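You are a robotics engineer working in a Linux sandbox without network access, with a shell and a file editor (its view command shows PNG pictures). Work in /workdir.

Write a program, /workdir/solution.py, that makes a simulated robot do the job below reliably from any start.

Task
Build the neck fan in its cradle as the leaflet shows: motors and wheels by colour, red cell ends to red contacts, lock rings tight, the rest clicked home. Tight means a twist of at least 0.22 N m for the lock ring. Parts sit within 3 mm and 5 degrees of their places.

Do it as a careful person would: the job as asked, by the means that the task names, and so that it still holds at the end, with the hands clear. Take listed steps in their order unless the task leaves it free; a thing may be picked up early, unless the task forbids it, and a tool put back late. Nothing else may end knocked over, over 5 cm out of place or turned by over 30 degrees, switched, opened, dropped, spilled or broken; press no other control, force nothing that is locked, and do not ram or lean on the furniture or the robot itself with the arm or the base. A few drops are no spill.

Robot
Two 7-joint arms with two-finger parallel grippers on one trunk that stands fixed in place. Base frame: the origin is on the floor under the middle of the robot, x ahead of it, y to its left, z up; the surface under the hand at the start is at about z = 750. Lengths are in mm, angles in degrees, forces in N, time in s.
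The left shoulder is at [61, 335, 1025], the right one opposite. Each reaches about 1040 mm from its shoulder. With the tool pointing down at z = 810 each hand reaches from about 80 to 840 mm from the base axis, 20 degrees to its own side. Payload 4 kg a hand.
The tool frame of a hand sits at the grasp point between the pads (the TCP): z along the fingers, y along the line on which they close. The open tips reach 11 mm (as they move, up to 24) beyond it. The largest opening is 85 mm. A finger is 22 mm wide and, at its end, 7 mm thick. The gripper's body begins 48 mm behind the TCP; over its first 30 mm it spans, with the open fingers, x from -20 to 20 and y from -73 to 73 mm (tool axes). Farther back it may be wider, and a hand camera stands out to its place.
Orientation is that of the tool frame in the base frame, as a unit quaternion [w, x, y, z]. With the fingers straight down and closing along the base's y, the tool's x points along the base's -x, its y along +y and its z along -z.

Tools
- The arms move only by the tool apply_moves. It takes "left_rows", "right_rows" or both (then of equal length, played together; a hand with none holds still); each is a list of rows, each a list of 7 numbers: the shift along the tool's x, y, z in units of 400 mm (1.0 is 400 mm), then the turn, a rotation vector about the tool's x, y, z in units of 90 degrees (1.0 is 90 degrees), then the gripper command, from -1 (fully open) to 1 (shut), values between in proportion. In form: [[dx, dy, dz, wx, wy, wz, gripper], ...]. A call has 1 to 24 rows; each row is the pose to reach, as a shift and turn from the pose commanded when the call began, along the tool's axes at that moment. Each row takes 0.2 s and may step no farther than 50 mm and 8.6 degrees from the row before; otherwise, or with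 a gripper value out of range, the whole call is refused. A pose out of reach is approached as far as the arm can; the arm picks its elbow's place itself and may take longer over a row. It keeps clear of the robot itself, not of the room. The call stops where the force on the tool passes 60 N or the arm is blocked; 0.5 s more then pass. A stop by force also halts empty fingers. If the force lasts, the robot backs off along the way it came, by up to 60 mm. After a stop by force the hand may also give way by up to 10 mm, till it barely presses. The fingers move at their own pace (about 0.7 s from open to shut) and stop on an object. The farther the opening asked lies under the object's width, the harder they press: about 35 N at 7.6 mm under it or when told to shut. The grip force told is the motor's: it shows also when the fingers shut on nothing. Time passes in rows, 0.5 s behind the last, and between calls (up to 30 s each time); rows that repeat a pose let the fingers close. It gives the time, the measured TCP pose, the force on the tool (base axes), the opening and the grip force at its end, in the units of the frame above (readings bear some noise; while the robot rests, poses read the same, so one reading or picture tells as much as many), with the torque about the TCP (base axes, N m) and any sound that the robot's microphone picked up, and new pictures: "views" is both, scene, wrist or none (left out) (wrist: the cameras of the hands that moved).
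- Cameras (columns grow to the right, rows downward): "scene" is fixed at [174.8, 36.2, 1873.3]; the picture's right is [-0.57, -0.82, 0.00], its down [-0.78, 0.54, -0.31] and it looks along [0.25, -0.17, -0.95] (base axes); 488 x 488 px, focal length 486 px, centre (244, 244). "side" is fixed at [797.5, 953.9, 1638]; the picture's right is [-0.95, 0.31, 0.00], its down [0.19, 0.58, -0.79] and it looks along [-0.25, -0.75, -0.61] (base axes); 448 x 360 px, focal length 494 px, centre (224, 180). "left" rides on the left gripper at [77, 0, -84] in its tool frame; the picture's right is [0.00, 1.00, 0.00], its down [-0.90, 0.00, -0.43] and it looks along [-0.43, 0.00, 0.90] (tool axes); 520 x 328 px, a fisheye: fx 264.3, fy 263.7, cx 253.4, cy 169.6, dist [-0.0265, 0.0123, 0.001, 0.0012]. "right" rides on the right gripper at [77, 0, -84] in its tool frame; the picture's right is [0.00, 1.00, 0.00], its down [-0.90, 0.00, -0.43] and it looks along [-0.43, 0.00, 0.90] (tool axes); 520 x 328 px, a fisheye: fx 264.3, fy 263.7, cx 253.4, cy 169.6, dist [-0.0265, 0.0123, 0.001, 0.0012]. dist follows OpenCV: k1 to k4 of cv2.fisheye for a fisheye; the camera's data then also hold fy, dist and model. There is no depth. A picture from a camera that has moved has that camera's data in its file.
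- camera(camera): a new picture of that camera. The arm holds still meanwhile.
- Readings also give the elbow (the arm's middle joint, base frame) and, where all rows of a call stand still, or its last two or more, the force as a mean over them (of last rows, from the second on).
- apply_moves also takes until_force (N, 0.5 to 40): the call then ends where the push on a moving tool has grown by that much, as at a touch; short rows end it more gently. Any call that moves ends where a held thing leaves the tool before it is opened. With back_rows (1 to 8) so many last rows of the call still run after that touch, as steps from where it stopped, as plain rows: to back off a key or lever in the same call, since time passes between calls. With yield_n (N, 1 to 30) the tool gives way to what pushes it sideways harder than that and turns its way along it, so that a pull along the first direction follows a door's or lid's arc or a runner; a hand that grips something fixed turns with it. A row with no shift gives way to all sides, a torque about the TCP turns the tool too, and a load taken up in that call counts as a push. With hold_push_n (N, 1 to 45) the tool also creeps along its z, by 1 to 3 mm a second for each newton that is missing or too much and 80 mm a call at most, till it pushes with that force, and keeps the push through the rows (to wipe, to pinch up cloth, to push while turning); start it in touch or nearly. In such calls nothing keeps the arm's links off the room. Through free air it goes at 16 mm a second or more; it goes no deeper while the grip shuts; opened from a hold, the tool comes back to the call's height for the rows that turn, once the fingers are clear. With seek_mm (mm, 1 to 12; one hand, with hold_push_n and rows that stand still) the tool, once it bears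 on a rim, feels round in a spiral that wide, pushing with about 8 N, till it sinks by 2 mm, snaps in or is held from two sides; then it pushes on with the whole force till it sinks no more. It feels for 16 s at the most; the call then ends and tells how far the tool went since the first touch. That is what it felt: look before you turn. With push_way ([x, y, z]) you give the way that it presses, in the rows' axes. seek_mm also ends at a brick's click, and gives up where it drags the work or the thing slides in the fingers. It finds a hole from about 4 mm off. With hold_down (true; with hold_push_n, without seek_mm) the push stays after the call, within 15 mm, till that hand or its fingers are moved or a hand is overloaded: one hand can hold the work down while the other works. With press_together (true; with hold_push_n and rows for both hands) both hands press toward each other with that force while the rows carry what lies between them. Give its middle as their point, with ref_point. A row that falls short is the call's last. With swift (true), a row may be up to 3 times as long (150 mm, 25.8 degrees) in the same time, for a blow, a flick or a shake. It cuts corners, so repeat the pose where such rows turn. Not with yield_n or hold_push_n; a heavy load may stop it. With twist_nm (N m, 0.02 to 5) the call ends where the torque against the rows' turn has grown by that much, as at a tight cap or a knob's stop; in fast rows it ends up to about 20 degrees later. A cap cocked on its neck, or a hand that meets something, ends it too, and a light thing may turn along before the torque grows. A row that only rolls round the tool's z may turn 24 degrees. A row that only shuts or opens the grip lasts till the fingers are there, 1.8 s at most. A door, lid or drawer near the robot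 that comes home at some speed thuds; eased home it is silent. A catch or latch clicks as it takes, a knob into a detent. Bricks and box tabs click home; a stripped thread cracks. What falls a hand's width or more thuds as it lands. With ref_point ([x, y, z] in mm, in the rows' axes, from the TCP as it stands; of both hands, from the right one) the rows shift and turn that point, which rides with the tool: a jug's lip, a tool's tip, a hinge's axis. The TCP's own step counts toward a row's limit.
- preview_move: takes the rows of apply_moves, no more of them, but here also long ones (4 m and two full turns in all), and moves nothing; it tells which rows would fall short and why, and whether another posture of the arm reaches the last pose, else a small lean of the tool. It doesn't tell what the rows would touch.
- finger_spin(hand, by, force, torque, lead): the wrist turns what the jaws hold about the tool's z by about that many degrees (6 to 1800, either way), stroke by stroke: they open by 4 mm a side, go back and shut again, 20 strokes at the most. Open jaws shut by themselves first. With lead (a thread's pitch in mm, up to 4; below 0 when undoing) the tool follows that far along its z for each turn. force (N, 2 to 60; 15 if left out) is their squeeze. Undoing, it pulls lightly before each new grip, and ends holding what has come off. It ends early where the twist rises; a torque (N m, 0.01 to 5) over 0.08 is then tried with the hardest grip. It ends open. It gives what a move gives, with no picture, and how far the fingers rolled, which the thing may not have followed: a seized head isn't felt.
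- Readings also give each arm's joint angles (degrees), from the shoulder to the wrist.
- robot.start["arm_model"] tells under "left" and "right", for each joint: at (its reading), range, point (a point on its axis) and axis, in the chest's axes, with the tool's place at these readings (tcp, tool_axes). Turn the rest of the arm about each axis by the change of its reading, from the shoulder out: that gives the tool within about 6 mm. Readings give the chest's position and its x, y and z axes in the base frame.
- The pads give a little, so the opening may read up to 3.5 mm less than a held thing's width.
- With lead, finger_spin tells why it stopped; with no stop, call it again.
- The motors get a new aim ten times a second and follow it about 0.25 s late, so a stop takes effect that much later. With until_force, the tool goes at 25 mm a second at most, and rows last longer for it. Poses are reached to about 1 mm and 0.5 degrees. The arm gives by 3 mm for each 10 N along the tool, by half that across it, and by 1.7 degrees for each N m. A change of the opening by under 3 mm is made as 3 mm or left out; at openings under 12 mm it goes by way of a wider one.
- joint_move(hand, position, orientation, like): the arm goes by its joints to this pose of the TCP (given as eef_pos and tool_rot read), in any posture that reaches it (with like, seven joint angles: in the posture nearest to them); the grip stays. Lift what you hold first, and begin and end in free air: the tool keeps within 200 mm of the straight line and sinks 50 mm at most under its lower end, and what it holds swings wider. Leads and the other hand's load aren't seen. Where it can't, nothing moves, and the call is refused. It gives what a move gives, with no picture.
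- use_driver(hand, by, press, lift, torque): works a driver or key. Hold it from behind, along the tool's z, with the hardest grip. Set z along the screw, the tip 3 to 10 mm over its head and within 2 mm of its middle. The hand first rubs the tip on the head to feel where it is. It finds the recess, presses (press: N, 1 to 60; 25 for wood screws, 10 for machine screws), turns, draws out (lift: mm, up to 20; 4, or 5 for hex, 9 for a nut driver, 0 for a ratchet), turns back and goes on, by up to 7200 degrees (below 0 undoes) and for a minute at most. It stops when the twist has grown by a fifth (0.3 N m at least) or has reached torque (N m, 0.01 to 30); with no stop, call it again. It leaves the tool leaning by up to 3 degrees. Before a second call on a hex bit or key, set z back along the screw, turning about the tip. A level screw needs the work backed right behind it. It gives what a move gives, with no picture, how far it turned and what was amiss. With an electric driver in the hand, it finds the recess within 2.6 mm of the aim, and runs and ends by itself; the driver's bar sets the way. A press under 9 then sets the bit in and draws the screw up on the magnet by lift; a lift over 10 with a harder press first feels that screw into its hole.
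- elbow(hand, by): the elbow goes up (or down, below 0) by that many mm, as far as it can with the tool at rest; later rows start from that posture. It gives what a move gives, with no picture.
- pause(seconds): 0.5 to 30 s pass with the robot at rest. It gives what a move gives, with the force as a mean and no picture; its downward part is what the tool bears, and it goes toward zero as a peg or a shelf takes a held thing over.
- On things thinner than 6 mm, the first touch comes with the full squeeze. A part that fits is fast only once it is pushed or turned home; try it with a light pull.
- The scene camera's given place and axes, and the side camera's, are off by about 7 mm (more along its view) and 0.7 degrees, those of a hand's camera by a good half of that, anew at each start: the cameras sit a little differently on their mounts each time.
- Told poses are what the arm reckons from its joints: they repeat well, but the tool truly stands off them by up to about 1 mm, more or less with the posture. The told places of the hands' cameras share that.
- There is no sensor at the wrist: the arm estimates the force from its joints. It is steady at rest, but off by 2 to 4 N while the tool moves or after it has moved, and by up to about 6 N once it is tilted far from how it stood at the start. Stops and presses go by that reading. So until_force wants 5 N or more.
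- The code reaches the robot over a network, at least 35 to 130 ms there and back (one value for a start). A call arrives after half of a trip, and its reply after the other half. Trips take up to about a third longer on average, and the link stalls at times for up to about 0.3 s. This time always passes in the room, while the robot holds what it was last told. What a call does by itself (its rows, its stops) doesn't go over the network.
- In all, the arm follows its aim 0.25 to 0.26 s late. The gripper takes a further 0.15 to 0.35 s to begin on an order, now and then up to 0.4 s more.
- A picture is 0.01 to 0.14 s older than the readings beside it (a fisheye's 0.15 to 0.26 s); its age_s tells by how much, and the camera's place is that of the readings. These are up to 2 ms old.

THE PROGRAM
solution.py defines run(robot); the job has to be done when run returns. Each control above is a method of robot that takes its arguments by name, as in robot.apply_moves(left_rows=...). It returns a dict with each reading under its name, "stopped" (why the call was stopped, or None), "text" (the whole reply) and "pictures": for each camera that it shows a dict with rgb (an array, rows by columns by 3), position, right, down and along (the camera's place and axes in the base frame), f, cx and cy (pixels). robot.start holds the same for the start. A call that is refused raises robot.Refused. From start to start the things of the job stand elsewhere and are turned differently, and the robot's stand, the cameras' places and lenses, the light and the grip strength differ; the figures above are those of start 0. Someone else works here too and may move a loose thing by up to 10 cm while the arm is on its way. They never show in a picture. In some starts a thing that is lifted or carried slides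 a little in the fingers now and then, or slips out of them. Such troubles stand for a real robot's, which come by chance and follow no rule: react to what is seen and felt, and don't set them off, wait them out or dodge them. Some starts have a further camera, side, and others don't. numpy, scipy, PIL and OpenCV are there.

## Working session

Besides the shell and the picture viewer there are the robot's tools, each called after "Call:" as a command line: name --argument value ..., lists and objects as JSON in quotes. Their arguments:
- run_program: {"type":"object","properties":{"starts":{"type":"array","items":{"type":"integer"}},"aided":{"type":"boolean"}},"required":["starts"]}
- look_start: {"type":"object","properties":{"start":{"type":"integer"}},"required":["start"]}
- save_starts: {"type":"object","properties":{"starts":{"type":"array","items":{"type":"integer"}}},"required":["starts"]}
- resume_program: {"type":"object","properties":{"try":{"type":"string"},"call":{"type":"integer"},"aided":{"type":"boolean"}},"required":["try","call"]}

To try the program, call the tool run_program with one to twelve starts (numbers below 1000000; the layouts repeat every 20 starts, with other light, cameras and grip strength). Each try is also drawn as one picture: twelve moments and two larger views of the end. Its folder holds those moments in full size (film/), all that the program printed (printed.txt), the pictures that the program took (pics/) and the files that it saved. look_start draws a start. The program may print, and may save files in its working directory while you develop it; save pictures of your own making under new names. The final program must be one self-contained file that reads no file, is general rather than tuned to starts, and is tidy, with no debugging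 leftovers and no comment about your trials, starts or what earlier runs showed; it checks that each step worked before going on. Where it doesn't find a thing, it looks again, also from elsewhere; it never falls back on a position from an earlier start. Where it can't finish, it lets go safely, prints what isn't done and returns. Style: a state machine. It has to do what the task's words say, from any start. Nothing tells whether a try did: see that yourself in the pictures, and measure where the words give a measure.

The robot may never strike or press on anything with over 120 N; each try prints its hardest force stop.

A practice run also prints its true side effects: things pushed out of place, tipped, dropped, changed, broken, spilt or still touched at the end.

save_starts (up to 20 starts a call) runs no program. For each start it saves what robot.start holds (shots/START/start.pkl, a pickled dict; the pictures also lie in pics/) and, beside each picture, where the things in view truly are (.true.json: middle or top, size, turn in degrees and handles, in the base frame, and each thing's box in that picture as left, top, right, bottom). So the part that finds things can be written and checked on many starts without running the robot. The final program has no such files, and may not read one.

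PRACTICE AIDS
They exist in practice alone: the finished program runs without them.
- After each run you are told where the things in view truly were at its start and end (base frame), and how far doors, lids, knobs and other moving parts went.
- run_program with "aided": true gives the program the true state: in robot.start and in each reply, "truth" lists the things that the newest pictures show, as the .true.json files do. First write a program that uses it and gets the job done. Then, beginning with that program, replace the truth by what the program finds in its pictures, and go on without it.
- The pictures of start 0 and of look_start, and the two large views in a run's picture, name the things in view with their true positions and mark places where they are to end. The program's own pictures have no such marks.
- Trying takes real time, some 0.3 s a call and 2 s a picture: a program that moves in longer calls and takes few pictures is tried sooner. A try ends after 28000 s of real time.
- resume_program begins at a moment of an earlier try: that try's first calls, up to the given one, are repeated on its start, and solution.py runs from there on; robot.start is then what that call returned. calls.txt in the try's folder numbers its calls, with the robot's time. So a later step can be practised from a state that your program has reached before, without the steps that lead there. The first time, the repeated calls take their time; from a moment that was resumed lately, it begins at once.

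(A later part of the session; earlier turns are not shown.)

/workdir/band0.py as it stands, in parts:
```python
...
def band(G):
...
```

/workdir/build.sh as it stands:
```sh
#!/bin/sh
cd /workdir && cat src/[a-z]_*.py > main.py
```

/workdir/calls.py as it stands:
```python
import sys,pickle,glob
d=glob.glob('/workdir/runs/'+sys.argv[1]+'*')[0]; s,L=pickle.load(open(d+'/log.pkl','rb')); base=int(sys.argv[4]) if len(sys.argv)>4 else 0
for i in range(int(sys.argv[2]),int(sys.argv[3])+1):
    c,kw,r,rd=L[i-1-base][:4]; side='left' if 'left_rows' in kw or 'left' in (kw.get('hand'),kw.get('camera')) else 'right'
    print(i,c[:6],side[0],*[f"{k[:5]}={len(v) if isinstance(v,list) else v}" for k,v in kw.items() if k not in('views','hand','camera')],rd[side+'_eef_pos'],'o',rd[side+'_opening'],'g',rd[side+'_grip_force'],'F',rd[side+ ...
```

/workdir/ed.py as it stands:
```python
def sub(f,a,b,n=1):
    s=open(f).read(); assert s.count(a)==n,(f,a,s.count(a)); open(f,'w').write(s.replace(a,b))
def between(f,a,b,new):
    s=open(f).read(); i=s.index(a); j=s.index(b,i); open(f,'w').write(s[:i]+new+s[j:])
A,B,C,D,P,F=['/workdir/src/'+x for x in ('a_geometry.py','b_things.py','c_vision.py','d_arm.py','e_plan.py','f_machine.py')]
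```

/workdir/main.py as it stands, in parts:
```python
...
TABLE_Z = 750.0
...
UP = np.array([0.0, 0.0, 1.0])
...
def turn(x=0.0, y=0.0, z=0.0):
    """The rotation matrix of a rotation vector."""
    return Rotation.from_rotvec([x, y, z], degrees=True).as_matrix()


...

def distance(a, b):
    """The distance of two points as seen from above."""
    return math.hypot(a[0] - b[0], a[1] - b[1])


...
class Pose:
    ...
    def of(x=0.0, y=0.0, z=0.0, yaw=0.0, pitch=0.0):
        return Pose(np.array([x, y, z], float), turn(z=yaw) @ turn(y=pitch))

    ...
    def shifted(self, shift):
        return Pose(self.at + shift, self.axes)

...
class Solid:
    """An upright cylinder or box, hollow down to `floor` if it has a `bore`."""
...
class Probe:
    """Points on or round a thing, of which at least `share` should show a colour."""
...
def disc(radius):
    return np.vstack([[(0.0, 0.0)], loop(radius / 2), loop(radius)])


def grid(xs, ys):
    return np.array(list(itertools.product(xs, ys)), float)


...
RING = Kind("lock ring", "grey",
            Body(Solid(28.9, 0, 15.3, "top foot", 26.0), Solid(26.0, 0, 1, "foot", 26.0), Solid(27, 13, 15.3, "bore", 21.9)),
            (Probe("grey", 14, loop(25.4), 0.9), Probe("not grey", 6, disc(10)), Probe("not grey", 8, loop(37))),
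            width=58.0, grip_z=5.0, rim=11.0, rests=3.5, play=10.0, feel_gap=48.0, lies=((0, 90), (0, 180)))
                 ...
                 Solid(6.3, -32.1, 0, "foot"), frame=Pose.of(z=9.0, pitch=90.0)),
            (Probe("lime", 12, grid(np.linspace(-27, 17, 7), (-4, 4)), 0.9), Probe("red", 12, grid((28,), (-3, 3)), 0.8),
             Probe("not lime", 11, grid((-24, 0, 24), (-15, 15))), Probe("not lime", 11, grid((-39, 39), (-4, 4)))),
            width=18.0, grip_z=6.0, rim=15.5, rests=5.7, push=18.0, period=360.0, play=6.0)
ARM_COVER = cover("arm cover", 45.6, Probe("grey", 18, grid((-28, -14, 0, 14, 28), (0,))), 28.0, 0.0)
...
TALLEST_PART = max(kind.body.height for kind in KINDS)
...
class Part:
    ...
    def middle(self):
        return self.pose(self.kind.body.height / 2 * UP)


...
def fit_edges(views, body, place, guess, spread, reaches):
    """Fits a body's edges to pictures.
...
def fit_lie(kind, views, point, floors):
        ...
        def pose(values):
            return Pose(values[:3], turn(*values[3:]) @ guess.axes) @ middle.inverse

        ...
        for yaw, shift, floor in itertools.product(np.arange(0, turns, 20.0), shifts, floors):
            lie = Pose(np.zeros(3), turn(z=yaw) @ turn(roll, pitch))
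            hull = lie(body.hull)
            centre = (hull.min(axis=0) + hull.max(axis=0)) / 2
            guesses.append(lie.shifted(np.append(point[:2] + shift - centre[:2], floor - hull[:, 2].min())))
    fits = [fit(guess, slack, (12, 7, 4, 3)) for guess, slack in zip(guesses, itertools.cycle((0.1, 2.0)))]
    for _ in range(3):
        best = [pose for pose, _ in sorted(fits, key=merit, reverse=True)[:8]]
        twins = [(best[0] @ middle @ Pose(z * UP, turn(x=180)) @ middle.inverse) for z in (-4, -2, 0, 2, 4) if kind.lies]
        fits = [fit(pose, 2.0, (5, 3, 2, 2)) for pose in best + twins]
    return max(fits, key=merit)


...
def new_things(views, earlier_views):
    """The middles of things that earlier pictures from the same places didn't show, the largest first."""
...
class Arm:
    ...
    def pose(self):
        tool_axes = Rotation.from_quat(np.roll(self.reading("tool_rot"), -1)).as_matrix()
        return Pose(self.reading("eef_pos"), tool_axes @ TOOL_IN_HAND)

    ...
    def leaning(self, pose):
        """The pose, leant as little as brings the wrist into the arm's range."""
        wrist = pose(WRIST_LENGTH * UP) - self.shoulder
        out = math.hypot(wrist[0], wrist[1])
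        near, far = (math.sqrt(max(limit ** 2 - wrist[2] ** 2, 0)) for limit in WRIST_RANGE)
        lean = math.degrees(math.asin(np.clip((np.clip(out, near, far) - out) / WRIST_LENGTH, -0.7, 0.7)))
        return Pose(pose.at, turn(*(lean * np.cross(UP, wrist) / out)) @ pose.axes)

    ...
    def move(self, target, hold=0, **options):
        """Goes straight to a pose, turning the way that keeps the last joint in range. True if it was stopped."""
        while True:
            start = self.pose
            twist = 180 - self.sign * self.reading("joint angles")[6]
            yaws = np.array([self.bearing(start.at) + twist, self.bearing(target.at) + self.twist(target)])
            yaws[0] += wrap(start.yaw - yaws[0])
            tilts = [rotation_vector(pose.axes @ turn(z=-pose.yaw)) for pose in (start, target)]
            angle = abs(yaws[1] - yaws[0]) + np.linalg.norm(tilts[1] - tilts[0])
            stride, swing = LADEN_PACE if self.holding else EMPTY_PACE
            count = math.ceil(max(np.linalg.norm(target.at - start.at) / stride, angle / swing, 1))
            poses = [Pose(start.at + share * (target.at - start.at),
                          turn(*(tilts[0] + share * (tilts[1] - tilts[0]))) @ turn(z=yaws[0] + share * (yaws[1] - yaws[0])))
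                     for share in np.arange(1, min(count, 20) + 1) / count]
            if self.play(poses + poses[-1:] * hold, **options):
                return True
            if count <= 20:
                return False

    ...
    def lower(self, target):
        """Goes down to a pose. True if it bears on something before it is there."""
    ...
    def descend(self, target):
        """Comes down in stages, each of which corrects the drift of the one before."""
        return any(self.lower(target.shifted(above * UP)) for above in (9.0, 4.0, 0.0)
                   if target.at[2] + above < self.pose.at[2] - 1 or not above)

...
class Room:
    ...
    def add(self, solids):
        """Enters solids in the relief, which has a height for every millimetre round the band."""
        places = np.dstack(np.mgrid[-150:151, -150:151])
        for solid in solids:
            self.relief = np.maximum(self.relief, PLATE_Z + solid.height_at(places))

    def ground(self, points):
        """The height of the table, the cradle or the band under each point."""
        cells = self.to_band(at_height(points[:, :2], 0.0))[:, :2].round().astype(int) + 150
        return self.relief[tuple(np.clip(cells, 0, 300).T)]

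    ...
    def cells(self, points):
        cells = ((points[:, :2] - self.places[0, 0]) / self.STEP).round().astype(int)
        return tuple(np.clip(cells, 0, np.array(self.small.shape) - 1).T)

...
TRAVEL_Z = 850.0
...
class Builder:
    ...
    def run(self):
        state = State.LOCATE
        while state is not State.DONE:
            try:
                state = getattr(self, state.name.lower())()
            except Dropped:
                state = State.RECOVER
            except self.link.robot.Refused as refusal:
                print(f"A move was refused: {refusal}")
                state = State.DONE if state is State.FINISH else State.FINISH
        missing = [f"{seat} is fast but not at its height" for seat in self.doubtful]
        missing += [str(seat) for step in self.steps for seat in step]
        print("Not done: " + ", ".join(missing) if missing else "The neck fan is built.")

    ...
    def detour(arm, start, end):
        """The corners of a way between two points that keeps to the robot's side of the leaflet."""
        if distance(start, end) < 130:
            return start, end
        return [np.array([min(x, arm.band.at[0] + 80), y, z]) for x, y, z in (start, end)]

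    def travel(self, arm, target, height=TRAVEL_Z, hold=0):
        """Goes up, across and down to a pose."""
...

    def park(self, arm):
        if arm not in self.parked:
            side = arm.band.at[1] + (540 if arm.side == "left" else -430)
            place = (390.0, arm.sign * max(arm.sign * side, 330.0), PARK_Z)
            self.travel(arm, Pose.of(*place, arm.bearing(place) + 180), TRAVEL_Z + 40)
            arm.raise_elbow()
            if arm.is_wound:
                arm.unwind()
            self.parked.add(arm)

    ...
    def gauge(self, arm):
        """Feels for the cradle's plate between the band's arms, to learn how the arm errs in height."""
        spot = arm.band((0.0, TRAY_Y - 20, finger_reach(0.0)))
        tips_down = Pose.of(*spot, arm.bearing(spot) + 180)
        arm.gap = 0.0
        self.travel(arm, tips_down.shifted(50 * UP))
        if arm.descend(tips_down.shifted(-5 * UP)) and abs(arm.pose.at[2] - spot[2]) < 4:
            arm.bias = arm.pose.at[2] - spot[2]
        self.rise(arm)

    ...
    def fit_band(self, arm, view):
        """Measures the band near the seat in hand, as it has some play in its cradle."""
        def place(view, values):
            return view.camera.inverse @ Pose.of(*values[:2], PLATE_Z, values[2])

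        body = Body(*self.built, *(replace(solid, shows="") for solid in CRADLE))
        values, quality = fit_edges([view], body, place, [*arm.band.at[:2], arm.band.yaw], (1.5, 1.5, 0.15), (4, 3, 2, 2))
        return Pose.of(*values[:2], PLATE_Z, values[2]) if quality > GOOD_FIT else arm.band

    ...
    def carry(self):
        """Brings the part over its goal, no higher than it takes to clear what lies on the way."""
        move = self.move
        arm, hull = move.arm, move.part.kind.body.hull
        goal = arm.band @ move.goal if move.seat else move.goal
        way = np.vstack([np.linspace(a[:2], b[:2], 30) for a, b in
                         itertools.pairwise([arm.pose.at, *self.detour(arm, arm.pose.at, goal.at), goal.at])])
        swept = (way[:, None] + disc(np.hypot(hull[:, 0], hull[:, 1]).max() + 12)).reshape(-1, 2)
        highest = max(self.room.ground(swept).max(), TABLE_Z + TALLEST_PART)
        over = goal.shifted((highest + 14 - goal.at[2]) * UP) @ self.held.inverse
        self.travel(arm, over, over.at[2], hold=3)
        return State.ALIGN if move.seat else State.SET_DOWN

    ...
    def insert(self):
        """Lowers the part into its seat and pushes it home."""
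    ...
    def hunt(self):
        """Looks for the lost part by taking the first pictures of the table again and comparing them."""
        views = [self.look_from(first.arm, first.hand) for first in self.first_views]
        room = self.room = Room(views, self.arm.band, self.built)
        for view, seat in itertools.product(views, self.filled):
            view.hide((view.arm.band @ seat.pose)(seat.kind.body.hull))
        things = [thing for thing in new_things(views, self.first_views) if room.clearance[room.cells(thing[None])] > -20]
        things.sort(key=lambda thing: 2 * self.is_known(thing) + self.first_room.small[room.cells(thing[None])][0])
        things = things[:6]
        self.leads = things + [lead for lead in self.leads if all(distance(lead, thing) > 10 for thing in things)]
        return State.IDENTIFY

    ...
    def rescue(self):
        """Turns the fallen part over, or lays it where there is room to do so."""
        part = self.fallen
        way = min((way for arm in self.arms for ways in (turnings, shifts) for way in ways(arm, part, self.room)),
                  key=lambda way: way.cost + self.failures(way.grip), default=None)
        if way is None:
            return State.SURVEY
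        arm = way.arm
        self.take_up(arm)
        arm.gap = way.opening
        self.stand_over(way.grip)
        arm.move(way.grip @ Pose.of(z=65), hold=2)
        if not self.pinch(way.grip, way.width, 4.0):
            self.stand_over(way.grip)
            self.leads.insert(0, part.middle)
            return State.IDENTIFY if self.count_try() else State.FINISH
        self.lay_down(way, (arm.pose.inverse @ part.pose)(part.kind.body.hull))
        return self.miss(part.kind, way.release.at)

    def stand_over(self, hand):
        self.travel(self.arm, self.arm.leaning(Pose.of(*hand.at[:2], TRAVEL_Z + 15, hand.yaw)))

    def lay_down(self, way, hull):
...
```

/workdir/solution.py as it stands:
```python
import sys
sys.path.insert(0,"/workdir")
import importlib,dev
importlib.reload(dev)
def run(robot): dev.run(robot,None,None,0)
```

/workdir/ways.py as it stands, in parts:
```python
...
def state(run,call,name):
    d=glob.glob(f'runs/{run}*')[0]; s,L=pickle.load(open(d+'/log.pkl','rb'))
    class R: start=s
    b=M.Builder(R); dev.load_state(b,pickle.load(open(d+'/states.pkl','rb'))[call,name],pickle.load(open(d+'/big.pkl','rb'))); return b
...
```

```bash
cd /workdir; python calls.py 042_start67 465 472 | cut -c1-170; echo; grep -E "^==  cell|^(hunt|rescue|recover|search|set_down)|lie at|pinch|way|leads|left the" runs/042_start78/trace.txt | cut -c1-180; echo; grep -E -B3 "^(hunt|rescue|recover|search)|lie at|pinch|way|leads|left the" runs/042_start75/trace.txt | cut -c1-180 | head -40
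```

```text
465 apply_ r right=1 [552.0, -21.4, 817.1] o 20.4 g 0.3 F [-4.4, -0.2, 17.8] 
466 apply_ r right=1 [551.9, -21.4, 817.1] o 20.9 g 0.5 F [-4.2, -0.7, 21.9] 
467 apply_ r right=1 [552.0, -21.3, 817.0] o 20.9 g 1.3 F [-5.1, -1.3, 25.0] 
468 apply_ r right=1 [552.0, -21.5, 816.9] o 20.9 g 2.5 F [-4.6, -1.8, 27.6] 
469 apply_ r right=1 [552.0, -21.5, 816.9] o 20.9 g 3.0 F [-5.6, -2.1, 31.0] 
470 apply_ r right=1 [552.1, -21.5, 816.8] o 21.1 g 3.4 F [-5.8, -2.7, 35.1] 
471 apply_ r right=1 [552.1, -21.8, 816.4] o 21.1 g 3.9 F [-5.5, -2.5, 37.9] 
472 apply_ r right=1 [552.1, -22.0, 816.6] o 20.9 g 2.2 F [-1.7, -1.1, 26.1] 

==  cell (blue side) left cost 6.48 from [661.0, 266.0, 750.0, 142.0] gy 0.00 goal [68.0, -12.0, 5.0, -90.0, -0.0]
     #311 stopped in row 1 (left hand): the held thing left the tool; the commanded pose is now the measured one
recover #311 t=520
hunt #312 t=521
  leads [[655.0, 266.0], [659.0, 266.0]]
  lie at [655.0, 266.0] 3 floors [750.0] -> [658.8, 264.3, 758.8] tilt 1 q 0.81 col 0.82 TRUE [659.0, 264.0, 759.0] y-131.0 t7 z[749.0, 769.0]
==  cell (blue side) left cost 6.50 from [659.0, 264.0, 750.0, 139.0] gy 0.00 goal [68.0, -12.0, 5.0, -90.0, -0.0]
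hunt #374 t=608
  leads [[521.0, -89.0]]
  lie at [521.0, -89.0] 3 floors [750.0, 758.0] -> [522.4, -87.8, 760.0] tilt 1 q 0.81 col 0.79 TRUE [522.0, -88.0, 759.0] y118.0 t114 z[747.0, 771.0]
rescue #406 t=646
  pinch True width 63.20 opening 65.40 at [523.0, -88.0, 779.0, 118.0, -0.0] tilt 0 risk 0.00
  way left cost 11.25 grip [523.0, -88.0, 779.0, 118.0, -0.0] release [278.0, -52.0, 750.0, 120.0, -0.0] tilt 0
     #416 stopped in row 7 (left hand): the held thing left the tool; the commanded pose is now the measured one
recover #416 t=677
hunt #417 t=678
  leads [[487.0, -339.0], [454.0, -353.0], [404.0, -70.0], [522.0, -88.0]]
  lie at [487.0, -339.0] 3 floors [750.0] -> [482.1, -341.2, 759.4] tilt 2 q 0.79 col 0.79 TRUE [482.0, -341.0, 759.0] y-65.0 t4 z[750.0, 769.0]
==  cell (red side) right cost 1.31 from [482.0, -341.0, 750.0, -155.0] gy 0.00 goal [-68.0, -12.0, 5.0, -90.0, -0.0]

     #345 heard: snap
    pushed [0.39, 0.16, 0.3] load [-1.6, -0.2, 5.9] clicks 1
plan #348 t=562
hunt #352 t=570
  leads [[514.0, 128.0]]
identify #377 t=597
  lie at [514.0, 128.0] 3 floors [750.0, 758.0] -> [512.1, 127.1, 758.9] tilt 1 q 0.84 col 0.70 TRUE [512.0, 128.0, 759.0] y-108.0 t90 z[750.0, 768.0]
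rescue #384 t=612
  pinch True width 63.20 opening 64.90 at [514.0, 135.0, 774.0, -108.0, -0.0] tilt 1 risk 0.00
  way right cost 11.82 grip [514.0, 135.0, 774.0, -108.0, -0.0] release [494.0, -394.0, 750.0, 172.0, -0.0] tilt 0
    touch [493.3, -393.9, 773.9]
hunt #402 t=656
  leads [[486.0, -393.0]]
identify #429 t=685
  lie at [486.0, -393.0] 3 floors [750.0] -> [486.4, -392.9, 758.9] tilt 0 q 0.84 col 0.77 TRUE [486.0, -393.0, 759.0] y147.0 t90 z[750.0, 768.0]
```

```bash
cd /workdir; for s in 70 73 74 77; do echo "--$s"; awk '/^==/{h=$0} /held fit/{f=$0} /touch|pushed/{t=$0} /^set_down/{print substr(h,1,40); print f; print t}' runs/042_start$s/trace.txt | cut -c1-130; done
```

```text
--70
==  switch board (nape) left cost 2.39 f
  held fit moved [0.01, 0.05, -3.84] q 0.74 TRUE moved [-0.2, 0.6, -2.8] tilt 0
    pushed [-0.19, 0.44, -0.4] load [-4.5, -1.6, 16.3] clicks 1
--73
==  cell (blue side) right cost 4.20 fro
  held fit moved [-0.12, 0.02, -2.8] q 0.84 TRUE moved [0.3, -0.7, -3.4] tilt 0
    touch [0.51, -0.66, -0.2]
==  switch cover (nape) right cost 2.10 
  held fit moved [-0.01, 0.12, -3.02] q 0.79 TRUE moved [0.6, -0.7, -2.9] tilt 0
    pushed [-0.28, 0.45, -0.3] load [-5.3, 2.5, 20.5] clicks 1
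--74
==  arm cover (blue side) right cost 10.
  held fit moved [0.11, -0.07, -4.9] q 0.80 TRUE moved [-0.1, -0.3, -3.9] tilt 0
    touch [-0.16, -0.04, 0.26]
==  switch cover (nape) right cost 1.43 
  held fit moved [-0.2, 0.04, -2.85] q 0.77 TRUE moved [-0.6, 0.2, -3.7] tilt 0
    pushed [-0.03, 0.26, 0.19] load [-2.5, 1.9, 14.3] clicks 1
--77
==  arm cover (blue side) right cost 5.2
  held fit moved [-0.03, 0.14, -2.84] q 0.84 TRUE moved [0.5, -0.2, -2.8] tilt 0
    touch [-0.12, 0.11, 0.59]
==  arm cover (blue side) right cost 4.9
  held fit moved [-0.03, 0.14, -2.54] q 0.82 TRUE moved [0.4, -0.6, -2.0] tilt 1
    touch [289.8, -381.3, 785.0]
```

```bash
cd /workdir; cat > /tmp/e6.py <<'E'
import sys; sys.path.insert(0,'/workdir')
from ed import *
sub(F,'''        self.travel(arm, tips_down.shifted(50 * UP))
        if arm.descend(tips_down.shifted(-5 * UP)) and abs''','''        self.travel(arm, tips_down.shifted(12 * UP))
        if arm.lower(tips_down.shifted(-10 * UP)) and abs''')
between(F,'''        way = np.vstack([np.linspace(a[:2], b[:2], 30)''','''        self.travel(arm, over, over.at[2], hold=3)''','''        over = goal.shifted((self.clear_height(goal.at, hull) - goal.at[2]) * UP) @ self.held.inverse
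''')
sub(F,'''    def park(self, arm):''','''    def clear_height(self, goal, hull):
        """The height at which the foot of a held thing passes over all that lies on its way."""
        start = self.arm.pose.at
        corners = itertools.pairwise([start, *self.detour(self.arm, start, goal), goal])
        way = np.vstack([np.linspace(a[:2], b[:2], 30) for a, b in corners])
        swept = (way[:, None] + disc(np.hypot(hull[:, 0], hull[:, 1]).max() + 12)).reshape(-1, 2)
        return max(self.room.ground(swept).max(), TABLE_Z + TALLEST_PART) + 14

    def park(self, arm):''')
sub(F,'''    def stand_over(self, hand):
        self.travel(self.arm, self.arm.leaning(Pose.of(*hand.at[:2], TRAVEL_Z + 15, hand.yaw)))
''','''    def stand_over(self, hand, height=TRAVEL_Z + 15):
        self.travel(self.arm, self.arm.leaning(Pose.of(*hand.at[:2], height, hand.yaw)), height)
''')
sub(F,'''        self.stand_over(way.grip)
        self.stand_over(way.release)
        hand =''','''        height = self.clear_height(way.release.at, hull) - hull[:, 2].min()
        self.stand_over(way.grip, height)
        self.stand_over(way.release, height)
        hand =''')
E
python /tmp/e6.py; ./build.sh; awk 'length>120{print FILENAME":"FNR": "length}' src/*.py; python -m pyflakes main.py 2>&1 | head; python - <<'E'
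import re,ast
s=open('/workdir/main.py').read(); t=ast.parse(s)
names=set()
for n in ast.walk(t):
    if isinstance(n,(ast.FunctionDef,ast.ClassDef)): names.add(n.name)
for n in t.body:
    if isinstance(n,ast.Assign):
        for x in ast.walk(n.targets[0]):
            if isinstance(x,ast.Name): names.add(x.id)
print([n for n in sorted(names) if len(re.findall(r'\b'+n+r'\b',s))<2])
E
```

```text
src/b_things.py:80: 125
src/b_things.py:86: 121
src/c_vision.py:271: 121
src/d_arm.py:100: 124
src/f_machine.py:222: 122
src/f_machine.py:561: 122
python3.13: No module named pyflakes
['__call__', '__matmul__', '__str__', 'align', 'carry', 'check', 'finish', 'hunt', 'identify', 'inspect', 'locate', 'plan', 'recover', 'rescue', 'screw', 'search', 'set_down']
```

```bash
cd /workdir; cat > /tmp/e7.py <<'E'
import sys; sys.path.insert(0,'/workdir')
from ed import *
sub(B,'''Solid(26.0, 0, 1, "foot", 26.0), Solid(27, 13, 15.3, "bore", 21.9)),''','''Solid(26.0, 0, 1, "foot", 26.0),
                 Solid(27, 13, 15.3, "bore", 21.9)),''')
sub(B,'''(-4, 4)), 0.9), Probe("red", 12, grid((28,), (-3, 3)), 0.8),
             Probe("not lime", 11, grid((-24, 0, 24), (-15, 15))), Probe("not lime", 11, grid((-39, 39), (-4, 4)))),''','''(-4, 4)), 0.9),
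             Probe("red", 12, grid((28,), (-3, 3)), 0.8),
             Probe("not lime", 11, grid((-24, 0, 24), (-15, 15))), Probe("not lime", 11, grid((-39, 39), (-4, 4)))),''')
sub(C,'''        twins = [(best[0] @ middle @ Pose(z * UP, turn(x=180)) @ middle.inverse) for z in (-4, -2, 0, 2, 4) if kind.lies]
''','''        flips = [middle @ Pose(z * UP, turn(x=180)) @ middle.inverse for z in (-4, -2, 0, 2, 4) if kind.lies]
        twins = [best[0] @ flip for flip in flips]
''')
sub(D,'''            poses = [Pose(start.at + share * (target.at - start.at),
                          turn(*(tilts[0] + share * (tilts[1] - tilts[0]))) @ turn(z=yaws[0] + share * (yaws[1] - yaws[0])))
                     for share''','''            poses = [Pose(blend(start.at, target.at, share), turn(*blend(*tilts, share)) @ turn(z=blend(*yaws, share)))
                     for share''')
sub(A,'''def distance(a, b):''','''def blend(start, end, share):
    return start + share * (end - start)


def distance(a, b):''')
sub(F,'''        values, quality = fit_edges([view], body, place, [*arm.band.at[:2], arm.band.yaw], (1.5, 1.5, 0.15), (4, 3, 2, 2))
''','''        guess = [*arm.band.at[:2], arm.band.yaw]
        values, quality = fit_edges([view], body, place, guess, (1.5, 1.5, 0.15), (4, 3, 2, 2))
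''')
sub(F,'''        things = [thing for thing in new_things(views, self.first_views) if room.clearance[room.cells(thing[None])] > -20]
''','''        things = [thing for thing in new_things(views, self.first_views)
                  if room.clearance[room.cells(thing[None])] > -20]
''')
sub(F,'''            except self.link.robot.Refused as refusal:
                print(f"A move was refused: {refusal}")
''','''            except (self.link.robot.Refused, ValueError) as trouble:
                print(f"Cannot go on in state {state.name}: {trouble}")
''')
E
python /tmp/e7.py; ./build.sh; awk 'length>120{print FILENAME":"FNR": "length}' src/*.py; python -c "import main"; cp main.py solution.py; cp main.py bak/main_043.py
```

```text
(no output)
```

Call:
run_program --starts '[80,81,82,83,84,85,86,87,88,89]'

```text
start 80: the program ran to its end; ended at 707 s after 481 calls; force stops 0; side effects: none; picture: runs/043_start80/film.png
truly, at the start (base frame, mm): intake grille middle [389.0, -331.0, 759.0], turned 127.0 degrees; intake grille middle [647.0, 219.0, 759.0], turned -109.0 degrees; red motor middle [344.0, -202.0, 761.0], turned 113.0 degrees; blue motor middle [373.0, -39.0, 761.0], turned 66.0 degrees; red blower wheel middle [364.0, -470.0, 761.0], turned -49.0 degrees; blue blower wheel middle [527.0, 72.0, 761.0], turned 113.0 degrees; lock ring middle [683.0, -420.0, 758.0], turned -35.0 degrees; lock ring middle [536.0, 309.0, 758.0], turned 178.0 degrees; battery cell middle [646.0, -317.0, 763.0], turned -77.0 degrees; battery cell middle [695.0, 37.0, 759.0], turned 110.0 degrees; arm cover middle [536.0, -444.0, 759.0], turned 88.0 degrees; arm cover middle [427.0, 176.0, 759.0], turned -108.0 degrees; switch board middle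 [345.0, 361.0, 764.0], turned 148.0 degrees; switch cover middle [386.0, -594.0, 759.0], turned 139.0 degrees; cell rest middle [645.0, 59.0, 754.0], turned 23.0 degrees; neck band middle [550.0, -129.0, 772.0], turned 0.0 degrees
truly, at the end (base frame, mm): intake grille middle [618.0, -225.0, 792.0], turned 172.0 degrees; intake grille middle [482.0, -225.0, 792.0], turned -110.0 degrees; red motor middle [482.0, -225.0, 780.0], turned 138.0 degrees; blue motor middle [618.0, -225.0, 780.0], turned 65.0 degrees; red blower wheel middle [482.0, -225.0, 786.0], turned 26.0 degrees; blue blower wheel middle [618.0, -225.0, 786.0], turned 113.0 degrees; lock ring middle [618.0, -225.0, 787.0], turned 26.0 degrees; lock ring middle [482.0, -225.0, 787.0], turned 154.0 degrees; battery cell middle [618.0, -141.0, 772.0], turned 0.0 degrees; battery cell middle [482.0, -141.0, 772.0], turned 180.0 degrees; arm cover middle [618.0, -141.0, 776.0], turned -180.0 degrees; arm cover middle [482.0, -141.0, 776.0], turned -180.0 degrees; switch board middle [549.0, -21.0, 780.0], turned -180.0 degrees; switch cover middle [549.0, -21.0, 781.0], turned -180.0 degrees; cell rest middle [646.0, -317.0, 754.0], turned 13.0 degrees
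The neck fan is built.

start 81: the program ran to its end; ended at 883 s after 566 calls; force stops 0; side effects: none; picture: runs/043_start81/film.png
truly, at the start (base frame, mm): intake grille middle [500.0, -385.0, 759.0], turned 12.0 degrees; intake grille middle [404.0, 369.0, 759.0], turned 142.0 degrees; red motor middle [348.0, -21.0, 761.0], turned 77.0 degrees; blue motor middle [336.0, 174.0, 761.0], turned -169.0 degrees; red blower wheel middle [327.0, -223.0, 761.0], turned 40.0 degrees; blue blower wheel middle [387.0, 211.0, 761.0], turned -84.0 degrees; lock ring middle [583.0, -339.0, 758.0], turned -82.0 degrees; lock ring middle [660.0, 342.0, 758.0], turned 30.0 degrees; battery cell middle [492.0, -138.0, 759.0], turned 108.0 degrees; battery cell middle [564.0, 216.0, 763.0], turned -89.0 degrees; arm cover middle [561.0, -242.0, 759.0], turned -83.0 degrees; arm cover middle [508.0, 397.0, 759.0], turned -3.0 degrees; switch board middle [263.0, 152.0, 764.0], turned -171.0 degrees; switch cover middle [733.0, -221.0, 759.0], turned 120.0 degrees; neck band middle [550.0, 21.0, 772.0], turned 0.0 degrees; cell rest middle [524.0, 220.0, 754.0], turned -8.0 degrees
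truly, at the end (base frame, mm): intake grille middle [619.0, -74.0, 792.0], turned 89.0 degrees; intake grille middle [482.0, -76.0, 792.0], turned 142.0 degrees; red motor middle [482.0, -75.0, 780.0], turned 77.0 degrees; blue motor middle [618.0, -75.0, 780.0], turned -154.0 degrees; red blower wheel middle [482.0, -75.0, 786.0], turned 71.0 degrees; blue blower wheel middle [618.0, -75.0, 786.0], turned -145.0 degrees; lock ring middle [618.0, -75.0, 787.0], turned -19.0 degrees; lock ring middle [482.0, -75.0, 787.0], turned 18.0 degrees; battery cell middle [618.0, 9.0, 772.0], turned 0.0 degrees; battery cell middle [482.0, 9.0, 772.0], turned 0.0 degrees; arm cover middle [482.0, 9.0, 776.0], turned 0.0 degrees; arm cover middle [618.0, 9.0, 776.0], turned -180.0 degrees; switch board middle [549.0, 129.0, 780.0], turned -180.0 degrees; switch cover middle [549.0, 129.0, 781.0], turned -180.0 degrees; cell rest middle [560.0, -165.0, 754.0], turned 0.0 degrees; cell rest middle [524.0, 220.0, 754.0], turned -8.0 degrees
The neck fan is built.

start 82: the program ran to its end; ended at 745 s after 479 calls; force stops 0; side effects: none; picture: runs/043_start82/film.png
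truly, at the start (base frame, mm): intake grille middle [585.0, -379.0, 759.0], turned -20.0 degrees; intake grille middle [774.0, 272.0, 759.0], turned 125.0 degrees; red motor middle [331.0, 8.0, 761.0], turned -52.0 degrees; blue motor middle [657.0, 172.0, 761.0], turned 79.0 degrees; red blower wheel middle [318.0, -92.0, 761.0], turned 39.0 degrees; blue blower wheel middle [413.0, 336.0, 761.0], turned 147.0 degrees; lock ring middle [500.0, -286.0, 758.0], turned -15.0 degrees; lock ring middle [642.0, 400.0, 758.0], turned -79.0 degrees; battery cell middle [545.0, -171.0, 763.0], turned -91.0 degrees; battery cell middle [600.0, 252.0, 759.0], turned -143.0 degrees; arm cover middle [387.0, -471.0, 759.0], turned 58.0 degrees; arm cover middle [363.0, 88.0, 759.0], turned 173.0 degrees; switch board middle [361.0, 196.0, 764.0], turned 40.0 degrees; switch cover middle [360.0, -317.0, 759.0], turned 95.0 degrees; cell rest middle [560.0, 215.0, 754.0], turned 0.0 degrees; neck band middle [550.0, 21.0, 772.0], turned 0.0 degrees
truly, at the end (base frame, mm): intake grille middle [618.0, -75.0, 792.0], turned 42.0 degrees; intake grille middle [482.0, -75.0, 792.0], turned 134.0 degrees; red motor middle [482.0, -75.0, 780.0], turned -52.0 degrees; blue motor middle [618.0, -75.0, 780.0], turned 4.0 degrees; red blower wheel middle [482.0, -75.0, 786.0], turned 40.0 degrees; blue blower wheel middle [618.0, -75.0, 786.0], turned 132.0 degrees; lock ring middle [618.0, -75.0, 787.0], turned 33.0 degrees; lock ring middle [482.0, -75.0, 787.0], turned -92.0 degrees; battery cell middle [482.0, 9.0, 772.0], turned 1.0 degrees; battery cell middle [618.0, 9.0, 773.0], turned 1.0 degrees; arm cover middle [482.0, 9.0, 776.0], turned -180.0 degrees; arm cover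 middle [618.0, 9.0, 776.0], turned -180.0 degrees; switch board middle [549.0, 129.0, 780.0], turned 0.0 degrees; switch cover middle [549.0, 129.0, 781.0], turned 180.0 degrees; cell rest middle [545.0, -171.0, 754.0], turned -1.0 degrees; cell rest middle [560.0, 215.0, 754.0], turned 0.0 degrees
The neck fan is built.

start 83: the program ran to its end; ended at 759 s after 506 calls; force stops 0; side effects: none; picture: runs/043_start83/film.png
truly, at the start (base frame, mm): intake grille middle [752.0, -456.0, 759.0], turned -176.0 degrees; intake grille middle [633.0, 289.0, 759.0], turned 3.0 degrees; red motor middle [420.0, -304.0, 761.0], turned -119.0 degrees; blue motor middle [311.0, -16.0, 761.0], turned -74.0 degrees; red blower wheel middle [435.0, -367.0, 761.0], turned -19.0 degrees; blue blower wheel middle [324.0, 61.0, 761.0], turned -58.0 degrees; lock ring middle [482.0, -456.0, 758.0], turned 134.0 degrees; lock ring middle [529.0, 169.0, 758.0], turned 175.0 degrees; battery cell middle [571.0, -410.0, 761.0], turned -163.0 degrees; battery cell middle [471.0, 44.0, 759.0], turned 74.0 degrees; arm cover middle [770.0, -339.0, 759.0], turned 7.0 degrees; arm cover middle [336.0, -136.0, 759.0], turned -36.0 degrees; switch board middle [627.0, 156.0, 764.0], turned -77.0 degrees; switch cover middle [380.0, -482.0, 759.0], turned -162.0 degrees; cell rest middle [557.0, -362.0, 754.0], turned -23.0 degrees; cell rest middle [560.0, 65.0, 754.0], turned 0.0 degrees
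truly, at the end (base frame, mm): intake grille middle [618.0, -225.0, 792.0], turned -117.0 degrees; intake grille middle [482.0, -225.0, 792.0], turned -13.0 degrees; red motor middle [482.0, -225.0, 780.0], turned -74.0 degrees; blue motor middle [618.0, -225.0, 780.0], turned -74.0 degrees; red blower wheel middle [482.0, -225.0, 786.0], turned 26.0 degrees; blue blower wheel middle [618.0, -225.0, 786.0], turned -73.0 degrees; lock ring middle [618.0, -225.0, 787.0], turned 179.0 degrees; lock ring middle [482.0, -225.0, 787.0], turned 156.0 degrees; battery cell middle [618.0, -141.0, 772.0], turned 2.0 degrees; battery cell middle [482.0, -141.0, 772.0], turned 0.0 degrees; arm cover middle [482.0, -141.0, 776.0], turned -180.0 degrees; arm cover middle [618.0, -141.0, 776.0], turned 0.0 degrees; switch board middle [549.0, -21.0, 780.0], turned 0.0 degrees; switch cover middle [549.0, -21.0, 781.0], turned -180.0 degrees; cell rest middle [558.0, -362.0, 754.0], turned -23.0 degrees; cell rest middle [560.0, 65.0, 754.0], turned 0.0 degrees
The neck fan is built.

start 84: the program ran to its end; ended at 797 s after 555 calls; force stops 0; side effects: none; picture: runs/043_start84/film.png
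truly, at the start (base frame, mm): intake grille middle [332.0, -283.0, 759.0], turned 144.0 degrees; intake grille middle [352.0, 13.0, 759.0], turned 127.0 degrees; red motor middle [411.0, -54.0, 761.0], turned -29.0 degrees; blue motor middle [387.0, 135.0, 761.0], turned 42.0 degrees; red blower wheel middle [552.0, -316.0, 761.0], turned -157.0 degrees; blue blower wheel middle [426.0, 225.0, 761.0], turned -45.0 degrees; lock ring middle [672.0, -445.0, 758.0], turned -151.0 degrees; lock ring middle [553.0, 373.0, 758.0], turned 162.0 degrees; battery cell middle [535.0, -186.0, 759.0], turned 96.0 degrees; battery cell middle [581.0, 163.0, 761.0], turned 49.0 degrees; arm cover middle [653.0, -317.0, 759.0], turned -79.0 degrees; arm cover middle [704.0, 330.0, 759.0], turned -127.0 degrees; switch board middle [407.0, 463.0, 764.0], turned 99.0 degrees; switch cover middle [388.0, -149.0, 759.0], turned -40.0 degrees; cell rest middle [532.0, 203.0, 754.0], turned -14.0 degrees; cell rest middle [560.0, -215.0, 754.0], turned 0.0 degrees
truly, at the end (base frame, mm): intake grille middle [618.0, -124.0, 792.0], turned -145.0 degrees; intake grille middle [482.0, -125.0, 792.0], turned 127.0 degrees; blue motor middle [618.0, -125.0, 780.0], turned 58.0 degrees; red blower wheel middle [482.0, -125.0, 786.0], turned -112.0 degrees; blue blower wheel middle [618.0, -125.0, 786.0], turned -29.0 degrees; lock ring middle [618.0, -125.0, 787.0], turned -71.0 degrees; lock ring middle [482.0, -125.0, 787.0], turned 154.0 degrees; battery cell middle [618.0, -41.0, 773.0], turned 0.0 degrees; battery cell middle [482.0, -41.0, 772.0], turned 0.0 degrees; arm cover middle [618.0, -41.0, 776.0], turned 0.0 degrees; arm cover middle [482.0, -41.0, 776.0], turned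 -180.0 degrees; switch board middle [549.0, 79.0, 780.0], turned 0.0 degrees; switch cover middle [549.0, 79.0, 781.0], turned 0.0 degrees; cell rest middle [560.0, -215.0, 754.0], turned 0.0 degrees; cell rest middle [532.0, 204.0, 754.0], turned -14.0 degrees
The neck fan is built.

start 85: the program ran to its end; ended at 827 s after 539 calls; force stops 0; side effects: none; picture: runs/043_start85/film.png
truly, at the start (base frame, mm): intake grille middle [287.0, -307.0, 759.0], turned -52.0 degrees; intake grille middle [366.0, 253.0, 759.0], turned -63.0 degrees; red motor middle [412.0, -271.0, 761.0], turned 55.0 degrees; blue motor middle [376.0, 186.0, 761.0], turned -110.0 degrees; red blower wheel middle [367.0, -176.0, 761.0], turned -96.0 degrees; blue blower wheel middle [514.0, 294.0, 761.0], turned -10.0 degrees; lock ring middle [540.0, -384.0, 758.0], turned 0.0 degrees; lock ring middle [544.0, 403.0, 758.0], turned 45.0 degrees; battery cell middle [620.0, -274.0, 759.0], turned -89.0 degrees; battery cell middle [633.0, 161.0, 759.0], turned 139.0 degrees; arm cover middle [689.0, -387.0, 759.0], turned 97.0 degrees; arm cover middle [354.0, 1.0, 759.0], turned -77.0 degrees; switch board middle [312.0, 358.0, 764.0], turned -68.0 degrees; switch cover middle [382.0, -443.0, 759.0], turned -82.0 degrees; cell rest middle [560.0, 165.0, 754.0], turned 0.0 degrees; cell rest middle [560.0, -215.0, 754.0], turned 0.0 degrees
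truly, at the end (base frame, mm): intake grille middle [618.0, -125.0, 792.0], turned 23.0 degrees; intake grille middle [482.0, -125.0, 792.0], turned -48.0 degrees; red motor middle [482.0, -125.0, 780.0], turned 85.0 degrees; blue motor middle [618.0, -125.0, 780.0], turned -95.0 degrees; red blower wheel middle [482.0, -125.0, 786.0], turned -80.0 degrees; blue blower wheel middle [618.0, -125.0, 786.0], turned -40.0 degrees; lock ring middle [618.0, -125.0, 787.0], turned 68.0 degrees; lock ring middle [482.0, -125.0, 787.0], turned 16.0 degrees; battery cell middle [618.0, -41.0, 773.0], turned 0.0 degrees; battery cell middle [482.0, -41.0, 772.0], turned -180.0 degrees; arm cover middle [618.0, -41.0, 776.0], turned -180.0 degrees; arm cover middle [482.0, -41.0, 776.0], turned 0.0 degrees; switch board middle [549.0, 79.0, 780.0], turned 0.0 degrees; switch cover middle [549.0, 79.0, 781.0], turned 1.0 degrees; cell rest middle [560.0, -215.0, 754.0], turned 0.0 degrees; cell rest middle [560.0, 165.0, 754.0], turned 0.0 degrees
The neck fan is built.

start 86: the program ran to its end; ended at 698 s after 473 calls; force stops 0; side effects: none; picture: runs/043_start86/film.png
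truly, at the start (base frame, mm): intake grille middle [511.0, -466.0, 759.0], turned 84.0 degrees; intake grille middle [332.0, 24.0, 759.0], turned 64.0 degrees; red motor middle [414.0, -213.0, 761.0], turned -175.0 degrees; blue motor middle [397.0, 185.0, 761.0], turned -144.0 degrees; red blower wheel middle [317.0, -248.0, 761.0], turned -109.0 degrees; blue blower wheel middle [463.0, 148.0, 761.0], turned 111.0 degrees; lock ring middle [689.0, -348.0, 758.0], turned -121.0 degrees; lock ring middle [551.0, 314.0, 758.0], turned 158.0 degrees; battery cell middle [703.0, -264.0, 762.0], turned 96.0 degrees; battery cell middle [627.0, 168.0, 759.0], turned -75.0 degrees; arm cover middle [494.0, -335.0, 759.0], turned -89.0 degrees; arm cover middle [646.0, 347.0, 759.0], turned 33.0 degrees; switch board middle [429.0, 370.0, 764.0], turned -88.0 degrees; switch cover middle [346.0, -381.0, 759.0], turned 60.0 degrees; cell rest middle [560.0, 115.0, 754.0], turned 0.0 degrees; neck band middle [550.0, -79.0, 772.0], turned 0.0 degrees
truly, at the end (base frame, mm): intake grille middle [482.0, -175.0, 792.0], turned 144.0 degrees; intake grille middle [618.0, -174.0, 792.0], turned 74.0 degrees; red motor middle [482.0, -175.0, 780.0], turned -145.0 degrees; blue motor middle [618.0, -174.0, 780.0], turned -144.0 degrees; red blower wheel middle [482.0, -175.0, 786.0], turned -78.0 degrees; blue blower wheel middle [618.0, -174.0, 786.0], turned 125.0 degrees; lock ring middle [618.0, -174.0, 787.0], turned -75.0 degrees; lock ring middle [482.0, -175.0, 787.0], turned 132.0 degrees; battery cell middle [482.0, -91.0, 772.0], turned 0.0 degrees; battery cell middle [618.0, -90.0, 772.0], turned 0.0 degrees; arm cover middle [618.0, -90.0, 776.0], turned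 0.0 degrees; arm cover middle [482.0, -91.0, 776.0], turned 0.0 degrees; switch board middle [549.0, 29.0, 780.0], turned -180.0 degrees; switch cover middle [549.0, 29.0, 781.0], turned 0.0 degrees; cell rest middle [651.0, -268.0, 754.0], turned 7.0 degrees; cell rest middle [560.0, 115.0, 754.0], turned 0.0 degrees
The neck fan is built.

start 87: the program ran to its end; ended at 730 s after 474 calls; force stops 0; side effects: none; picture: runs/043_start87/film.png
truly, at the start (base frame, mm): intake grille middle [792.0, -417.0, 759.0], turned -23.0 degrees; intake grille middle [365.0, -78.0, 759.0], turned 89.0 degrees; red motor middle [410.0, -226.0, 761.0], turned -79.0 degrees; blue motor middle [441.0, 79.0, 761.0], turned 112.0 degrees; red blower wheel middle [454.0, -381.0, 761.0], turned -84.0 degrees; blue blower wheel middle [359.0, 85.0, 761.0], turned 175.0 degrees; lock ring middle [551.0, -417.0, 758.0], turned 90.0 degrees; lock ring middle [546.0, 204.0, 758.0], turned -85.0 degrees; battery cell middle [655.0, -321.0, 759.0], turned -52.0 degrees; battery cell middle [499.0, 78.0, 759.0], turned 177.0 degrees; arm cover middle [430.0, -595.0, 759.0], turned 98.0 degrees; arm cover middle [434.0, 255.0, 759.0], turned 133.0 degrees; switch board middle [328.0, 293.0, 764.0], turned -94.0 degrees; switch cover middle [379.0, -367.0, 759.0], turned 69.0 degrees; cell rest middle [560.0, 65.0, 754.0], turned 0.0 degrees; neck band middle [550.0, -129.0, 772.0], turned 0.0 degrees
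truly, at the end (base frame, mm): intake grille middle [618.0, -225.0, 792.0], turned -68.0 degrees; intake grille middle [482.0, -225.0, 792.0], turned 89.0 degrees; red motor middle [482.0, -225.0, 780.0], turned -49.0 degrees; blue motor middle [618.0, -225.0, 780.0], turned 22.0 degrees; red blower wheel middle [482.0, -225.0, 786.0], turned -38.0 degrees; blue blower wheel middle [618.0, -225.0, 786.0], turned 100.0 degrees; lock ring middle [482.0, -225.0, 787.0], turned 136.0 degrees; lock ring middle [618.0, -225.0, 787.0], turned 172.0 degrees; battery cell middle [482.0, -141.0, 772.0], turned 0.0 degrees; battery cell middle [618.0, -141.0, 772.0], turned 0.0 degrees; arm cover middle [618.0, -141.0, 776.0], turned 180.0 degrees; arm cover middle [482.0, -141.0, 776.0], turned 0.0 degrees; switch board middle [551.0, -21.0, 780.0], turned 0.0 degrees; switch cover middle [551.0, -21.0, 781.0], turned 0.0 degrees; cell rest middle [560.0, -315.0, 754.0], turned 0.0 degrees; cell rest middle [560.0, 65.0, 754.0], turned 0.0 degrees
The neck fan is built.

start 88: the program ran to its end; ended at 751 s after 479 calls; force stops 0; side effects: none; picture: runs/043_start88/film.png
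truly, at the start (base frame, mm): intake grille middle [315.0, -342.0, 759.0], turned -98.0 degrees; intake grille middle [662.0, 164.0, 759.0], turned 88.0 degrees; red motor middle [424.0, -185.0, 761.0], turned -97.0 degrees; blue motor middle [371.0, 84.0, 761.0], turned 132.0 degrees; red blower wheel middle [335.0, -209.0, 761.0], turned -148.0 degrees; blue blower wheel middle [539.0, 235.0, 761.0], turned -96.0 degrees; lock ring middle [496.0, -382.0, 758.0], turned 70.0 degrees; lock ring middle [602.0, 411.0, 758.0], turned 45.0 degrees; battery cell middle [597.0, -225.0, 763.0], turned -95.0 degrees; battery cell middle [567.0, 150.0, 763.0], turned -88.0 degrees; arm cover middle [718.0, -286.0, 759.0], turned -22.0 degrees; arm cover middle [351.0, 422.0, 759.0], turned -100.0 degrees; switch board middle [647.0, 276.0, 764.0], turned 155.0 degrees; switch cover middle [499.0, -470.0, 759.0], turned -137.0 degrees; cell rest middle [597.0, -225.0, 754.0], turned -5.0 degrees; neck band middle [550.0, -29.0, 772.0], turned 0.0 degrees
truly, at the end (base frame, mm): intake grille middle [618.0, -125.0, 792.0], turned -39.0 degrees; intake grille middle [482.0, -125.0, 792.0], turned 44.0 degrees; red blower wheel middle [482.0, -125.0, 786.0], turned -133.0 degrees; blue blower wheel middle [618.0, -125.0, 786.0], turned -82.0 degrees; lock ring middle [618.0, -125.0, 787.0], turned 135.0 degrees; lock ring middle [482.0, -125.0, 787.0], turned 18.0 degrees; battery cell middle [618.0, -41.0, 772.0], turned 0.0 degrees; battery cell middle [482.0, -41.0, 772.0], turned 0.0 degrees; arm cover middle [618.0, -41.0, 776.0], turned 0.0 degrees; arm cover middle [482.0, -41.0, 776.0], turned -180.0 degrees; switch board middle [550.0, 79.0, 780.0], turned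 -180.0 degrees; switch cover middle [550.0, 79.0, 781.0], turned -180.0 degrees; cell rest middle [597.0, -225.0, 754.0], turned -5.0 degrees
The neck fan is built.

start 89: the program ran to its end; ended at 696 s after 476 calls; force stops 0; side effects: none; picture: runs/043_start89/film.png
truly, at the start (base frame, mm): intake grille middle [364.0, -389.0, 759.0], turned -14.0 degrees; intake grille middle [380.0, 315.0, 759.0], turned -98.0 degrees; red motor middle [350.0, -238.0, 761.0], turned -89.0 degrees; blue motor middle [425.0, 156.0, 761.0], turned -24.0 degrees; red blower wheel middle [546.0, -292.0, 761.0], turned -63.0 degrees; blue blower wheel middle [397.0, 219.0, 761.0], turned 71.0 degrees; lock ring middle [720.0, -426.0, 758.0], turned -2.0 degrees; lock ring middle [557.0, 343.0, 758.0], turned 12.0 degrees; battery cell middle [631.0, -275.0, 759.0], turned 154.0 degrees; battery cell middle [552.0, 235.0, 759.0], turned -139.0 degrees; arm cover middle [346.0, -37.0, 759.0], turned -53.0 degrees; arm cover middle [630.0, 264.0, 759.0], turned -6.0 degrees; switch board middle [262.0, 43.0, 764.0], turned -98.0 degrees; switch cover middle [497.0, -427.0, 759.0], turned 136.0 degrees; cell rest middle [560.0, 165.0, 754.0], turned 0.0 degrees; neck band middle [550.0, -29.0, 772.0], turned 0.0 degrees
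truly, at the end (base frame, mm): intake grille middle [618.0, -126.0, 792.0], turned 63.0 degrees; intake grille middle [482.0, -125.0, 792.0], turned -99.0 degrees; blue motor middle [618.0, -125.0, 780.0], turned -23.0 degrees; red blower wheel middle [482.0, -125.0, 786.0], turned -18.0 degrees; blue blower wheel middle [618.0, -125.0, 786.0], turned 70.0 degrees; lock ring middle [618.0, -125.0, 787.0], turned 59.0 degrees; lock ring middle [482.0, -125.0, 787.0], turned -2.0 degrees; battery cell middle [482.0, -41.0, 772.0], turned 0.0 degrees; battery cell middle [618.0, -41.0, 773.0], turned 0.0 degrees; arm cover middle [618.0, -41.0, 776.0], turned 0.0 degrees; arm cover middle [482.0, -41.0, 776.0], turned 0.0 degrees; switch board middle [550.0, 79.0, 780.0], turned 0.0 degrees; switch cover middle [550.0, 79.0, 781.0], turned 180.0 degrees; cell rest middle [560.0, -215.0, 754.0], turned 0.0 degrees; cell rest middle [560.0, 165.0, 754.0], turned 0.0 degrees
The neck fan is built.
```

```bash
cd /workdir; ls runs/043_start80; ls runs/043_start80/pics | wc -l; ls runs/043_start80/pics | tail -2; cat runs/043_start80/pics/$(ls runs/043_start80/pics | grep json | tail -1); tail -3 runs/043_start80/calls.txt | cut -c1-200; grep -c "left the tool" runs/043_*/calls.txt
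```

```text
calls.txt
film
film.png
pics
printed.txt
solution.py
142
500_right.json
500_right.png
{"position": [626.8, -23.4, 932.0], "right": [0.0029, -1.0, 0.0007], "down": [-0.9002, -0.0023, 0.4355], "along": [-0.4355, -0.0019, -0.9002], "f": 264.3, "cx": 253.4, "cy": 169.6, "fy": 263.7, "dist": [-0.0265, 0.0123, 0.001, 0.0012], "model": "fisheye", "age_s": 0.229}479 702.3 s apply_moves
480 703.0 s apply_moves
481 706.6 s apply_moves
runs/043_start80/calls.txt:0
runs/043_start81/calls.txt:0
runs/043_start82/calls.txt:0
runs/043_start83/calls.txt:0
runs/043_start84/calls.txt:0
runs/043_start85/calls.txt:0
runs/043_start86/calls.txt:0
runs/043_start87/calls.txt:0
runs/043_start88/calls.txt:0
runs/043_start89/calls.txt:0
```

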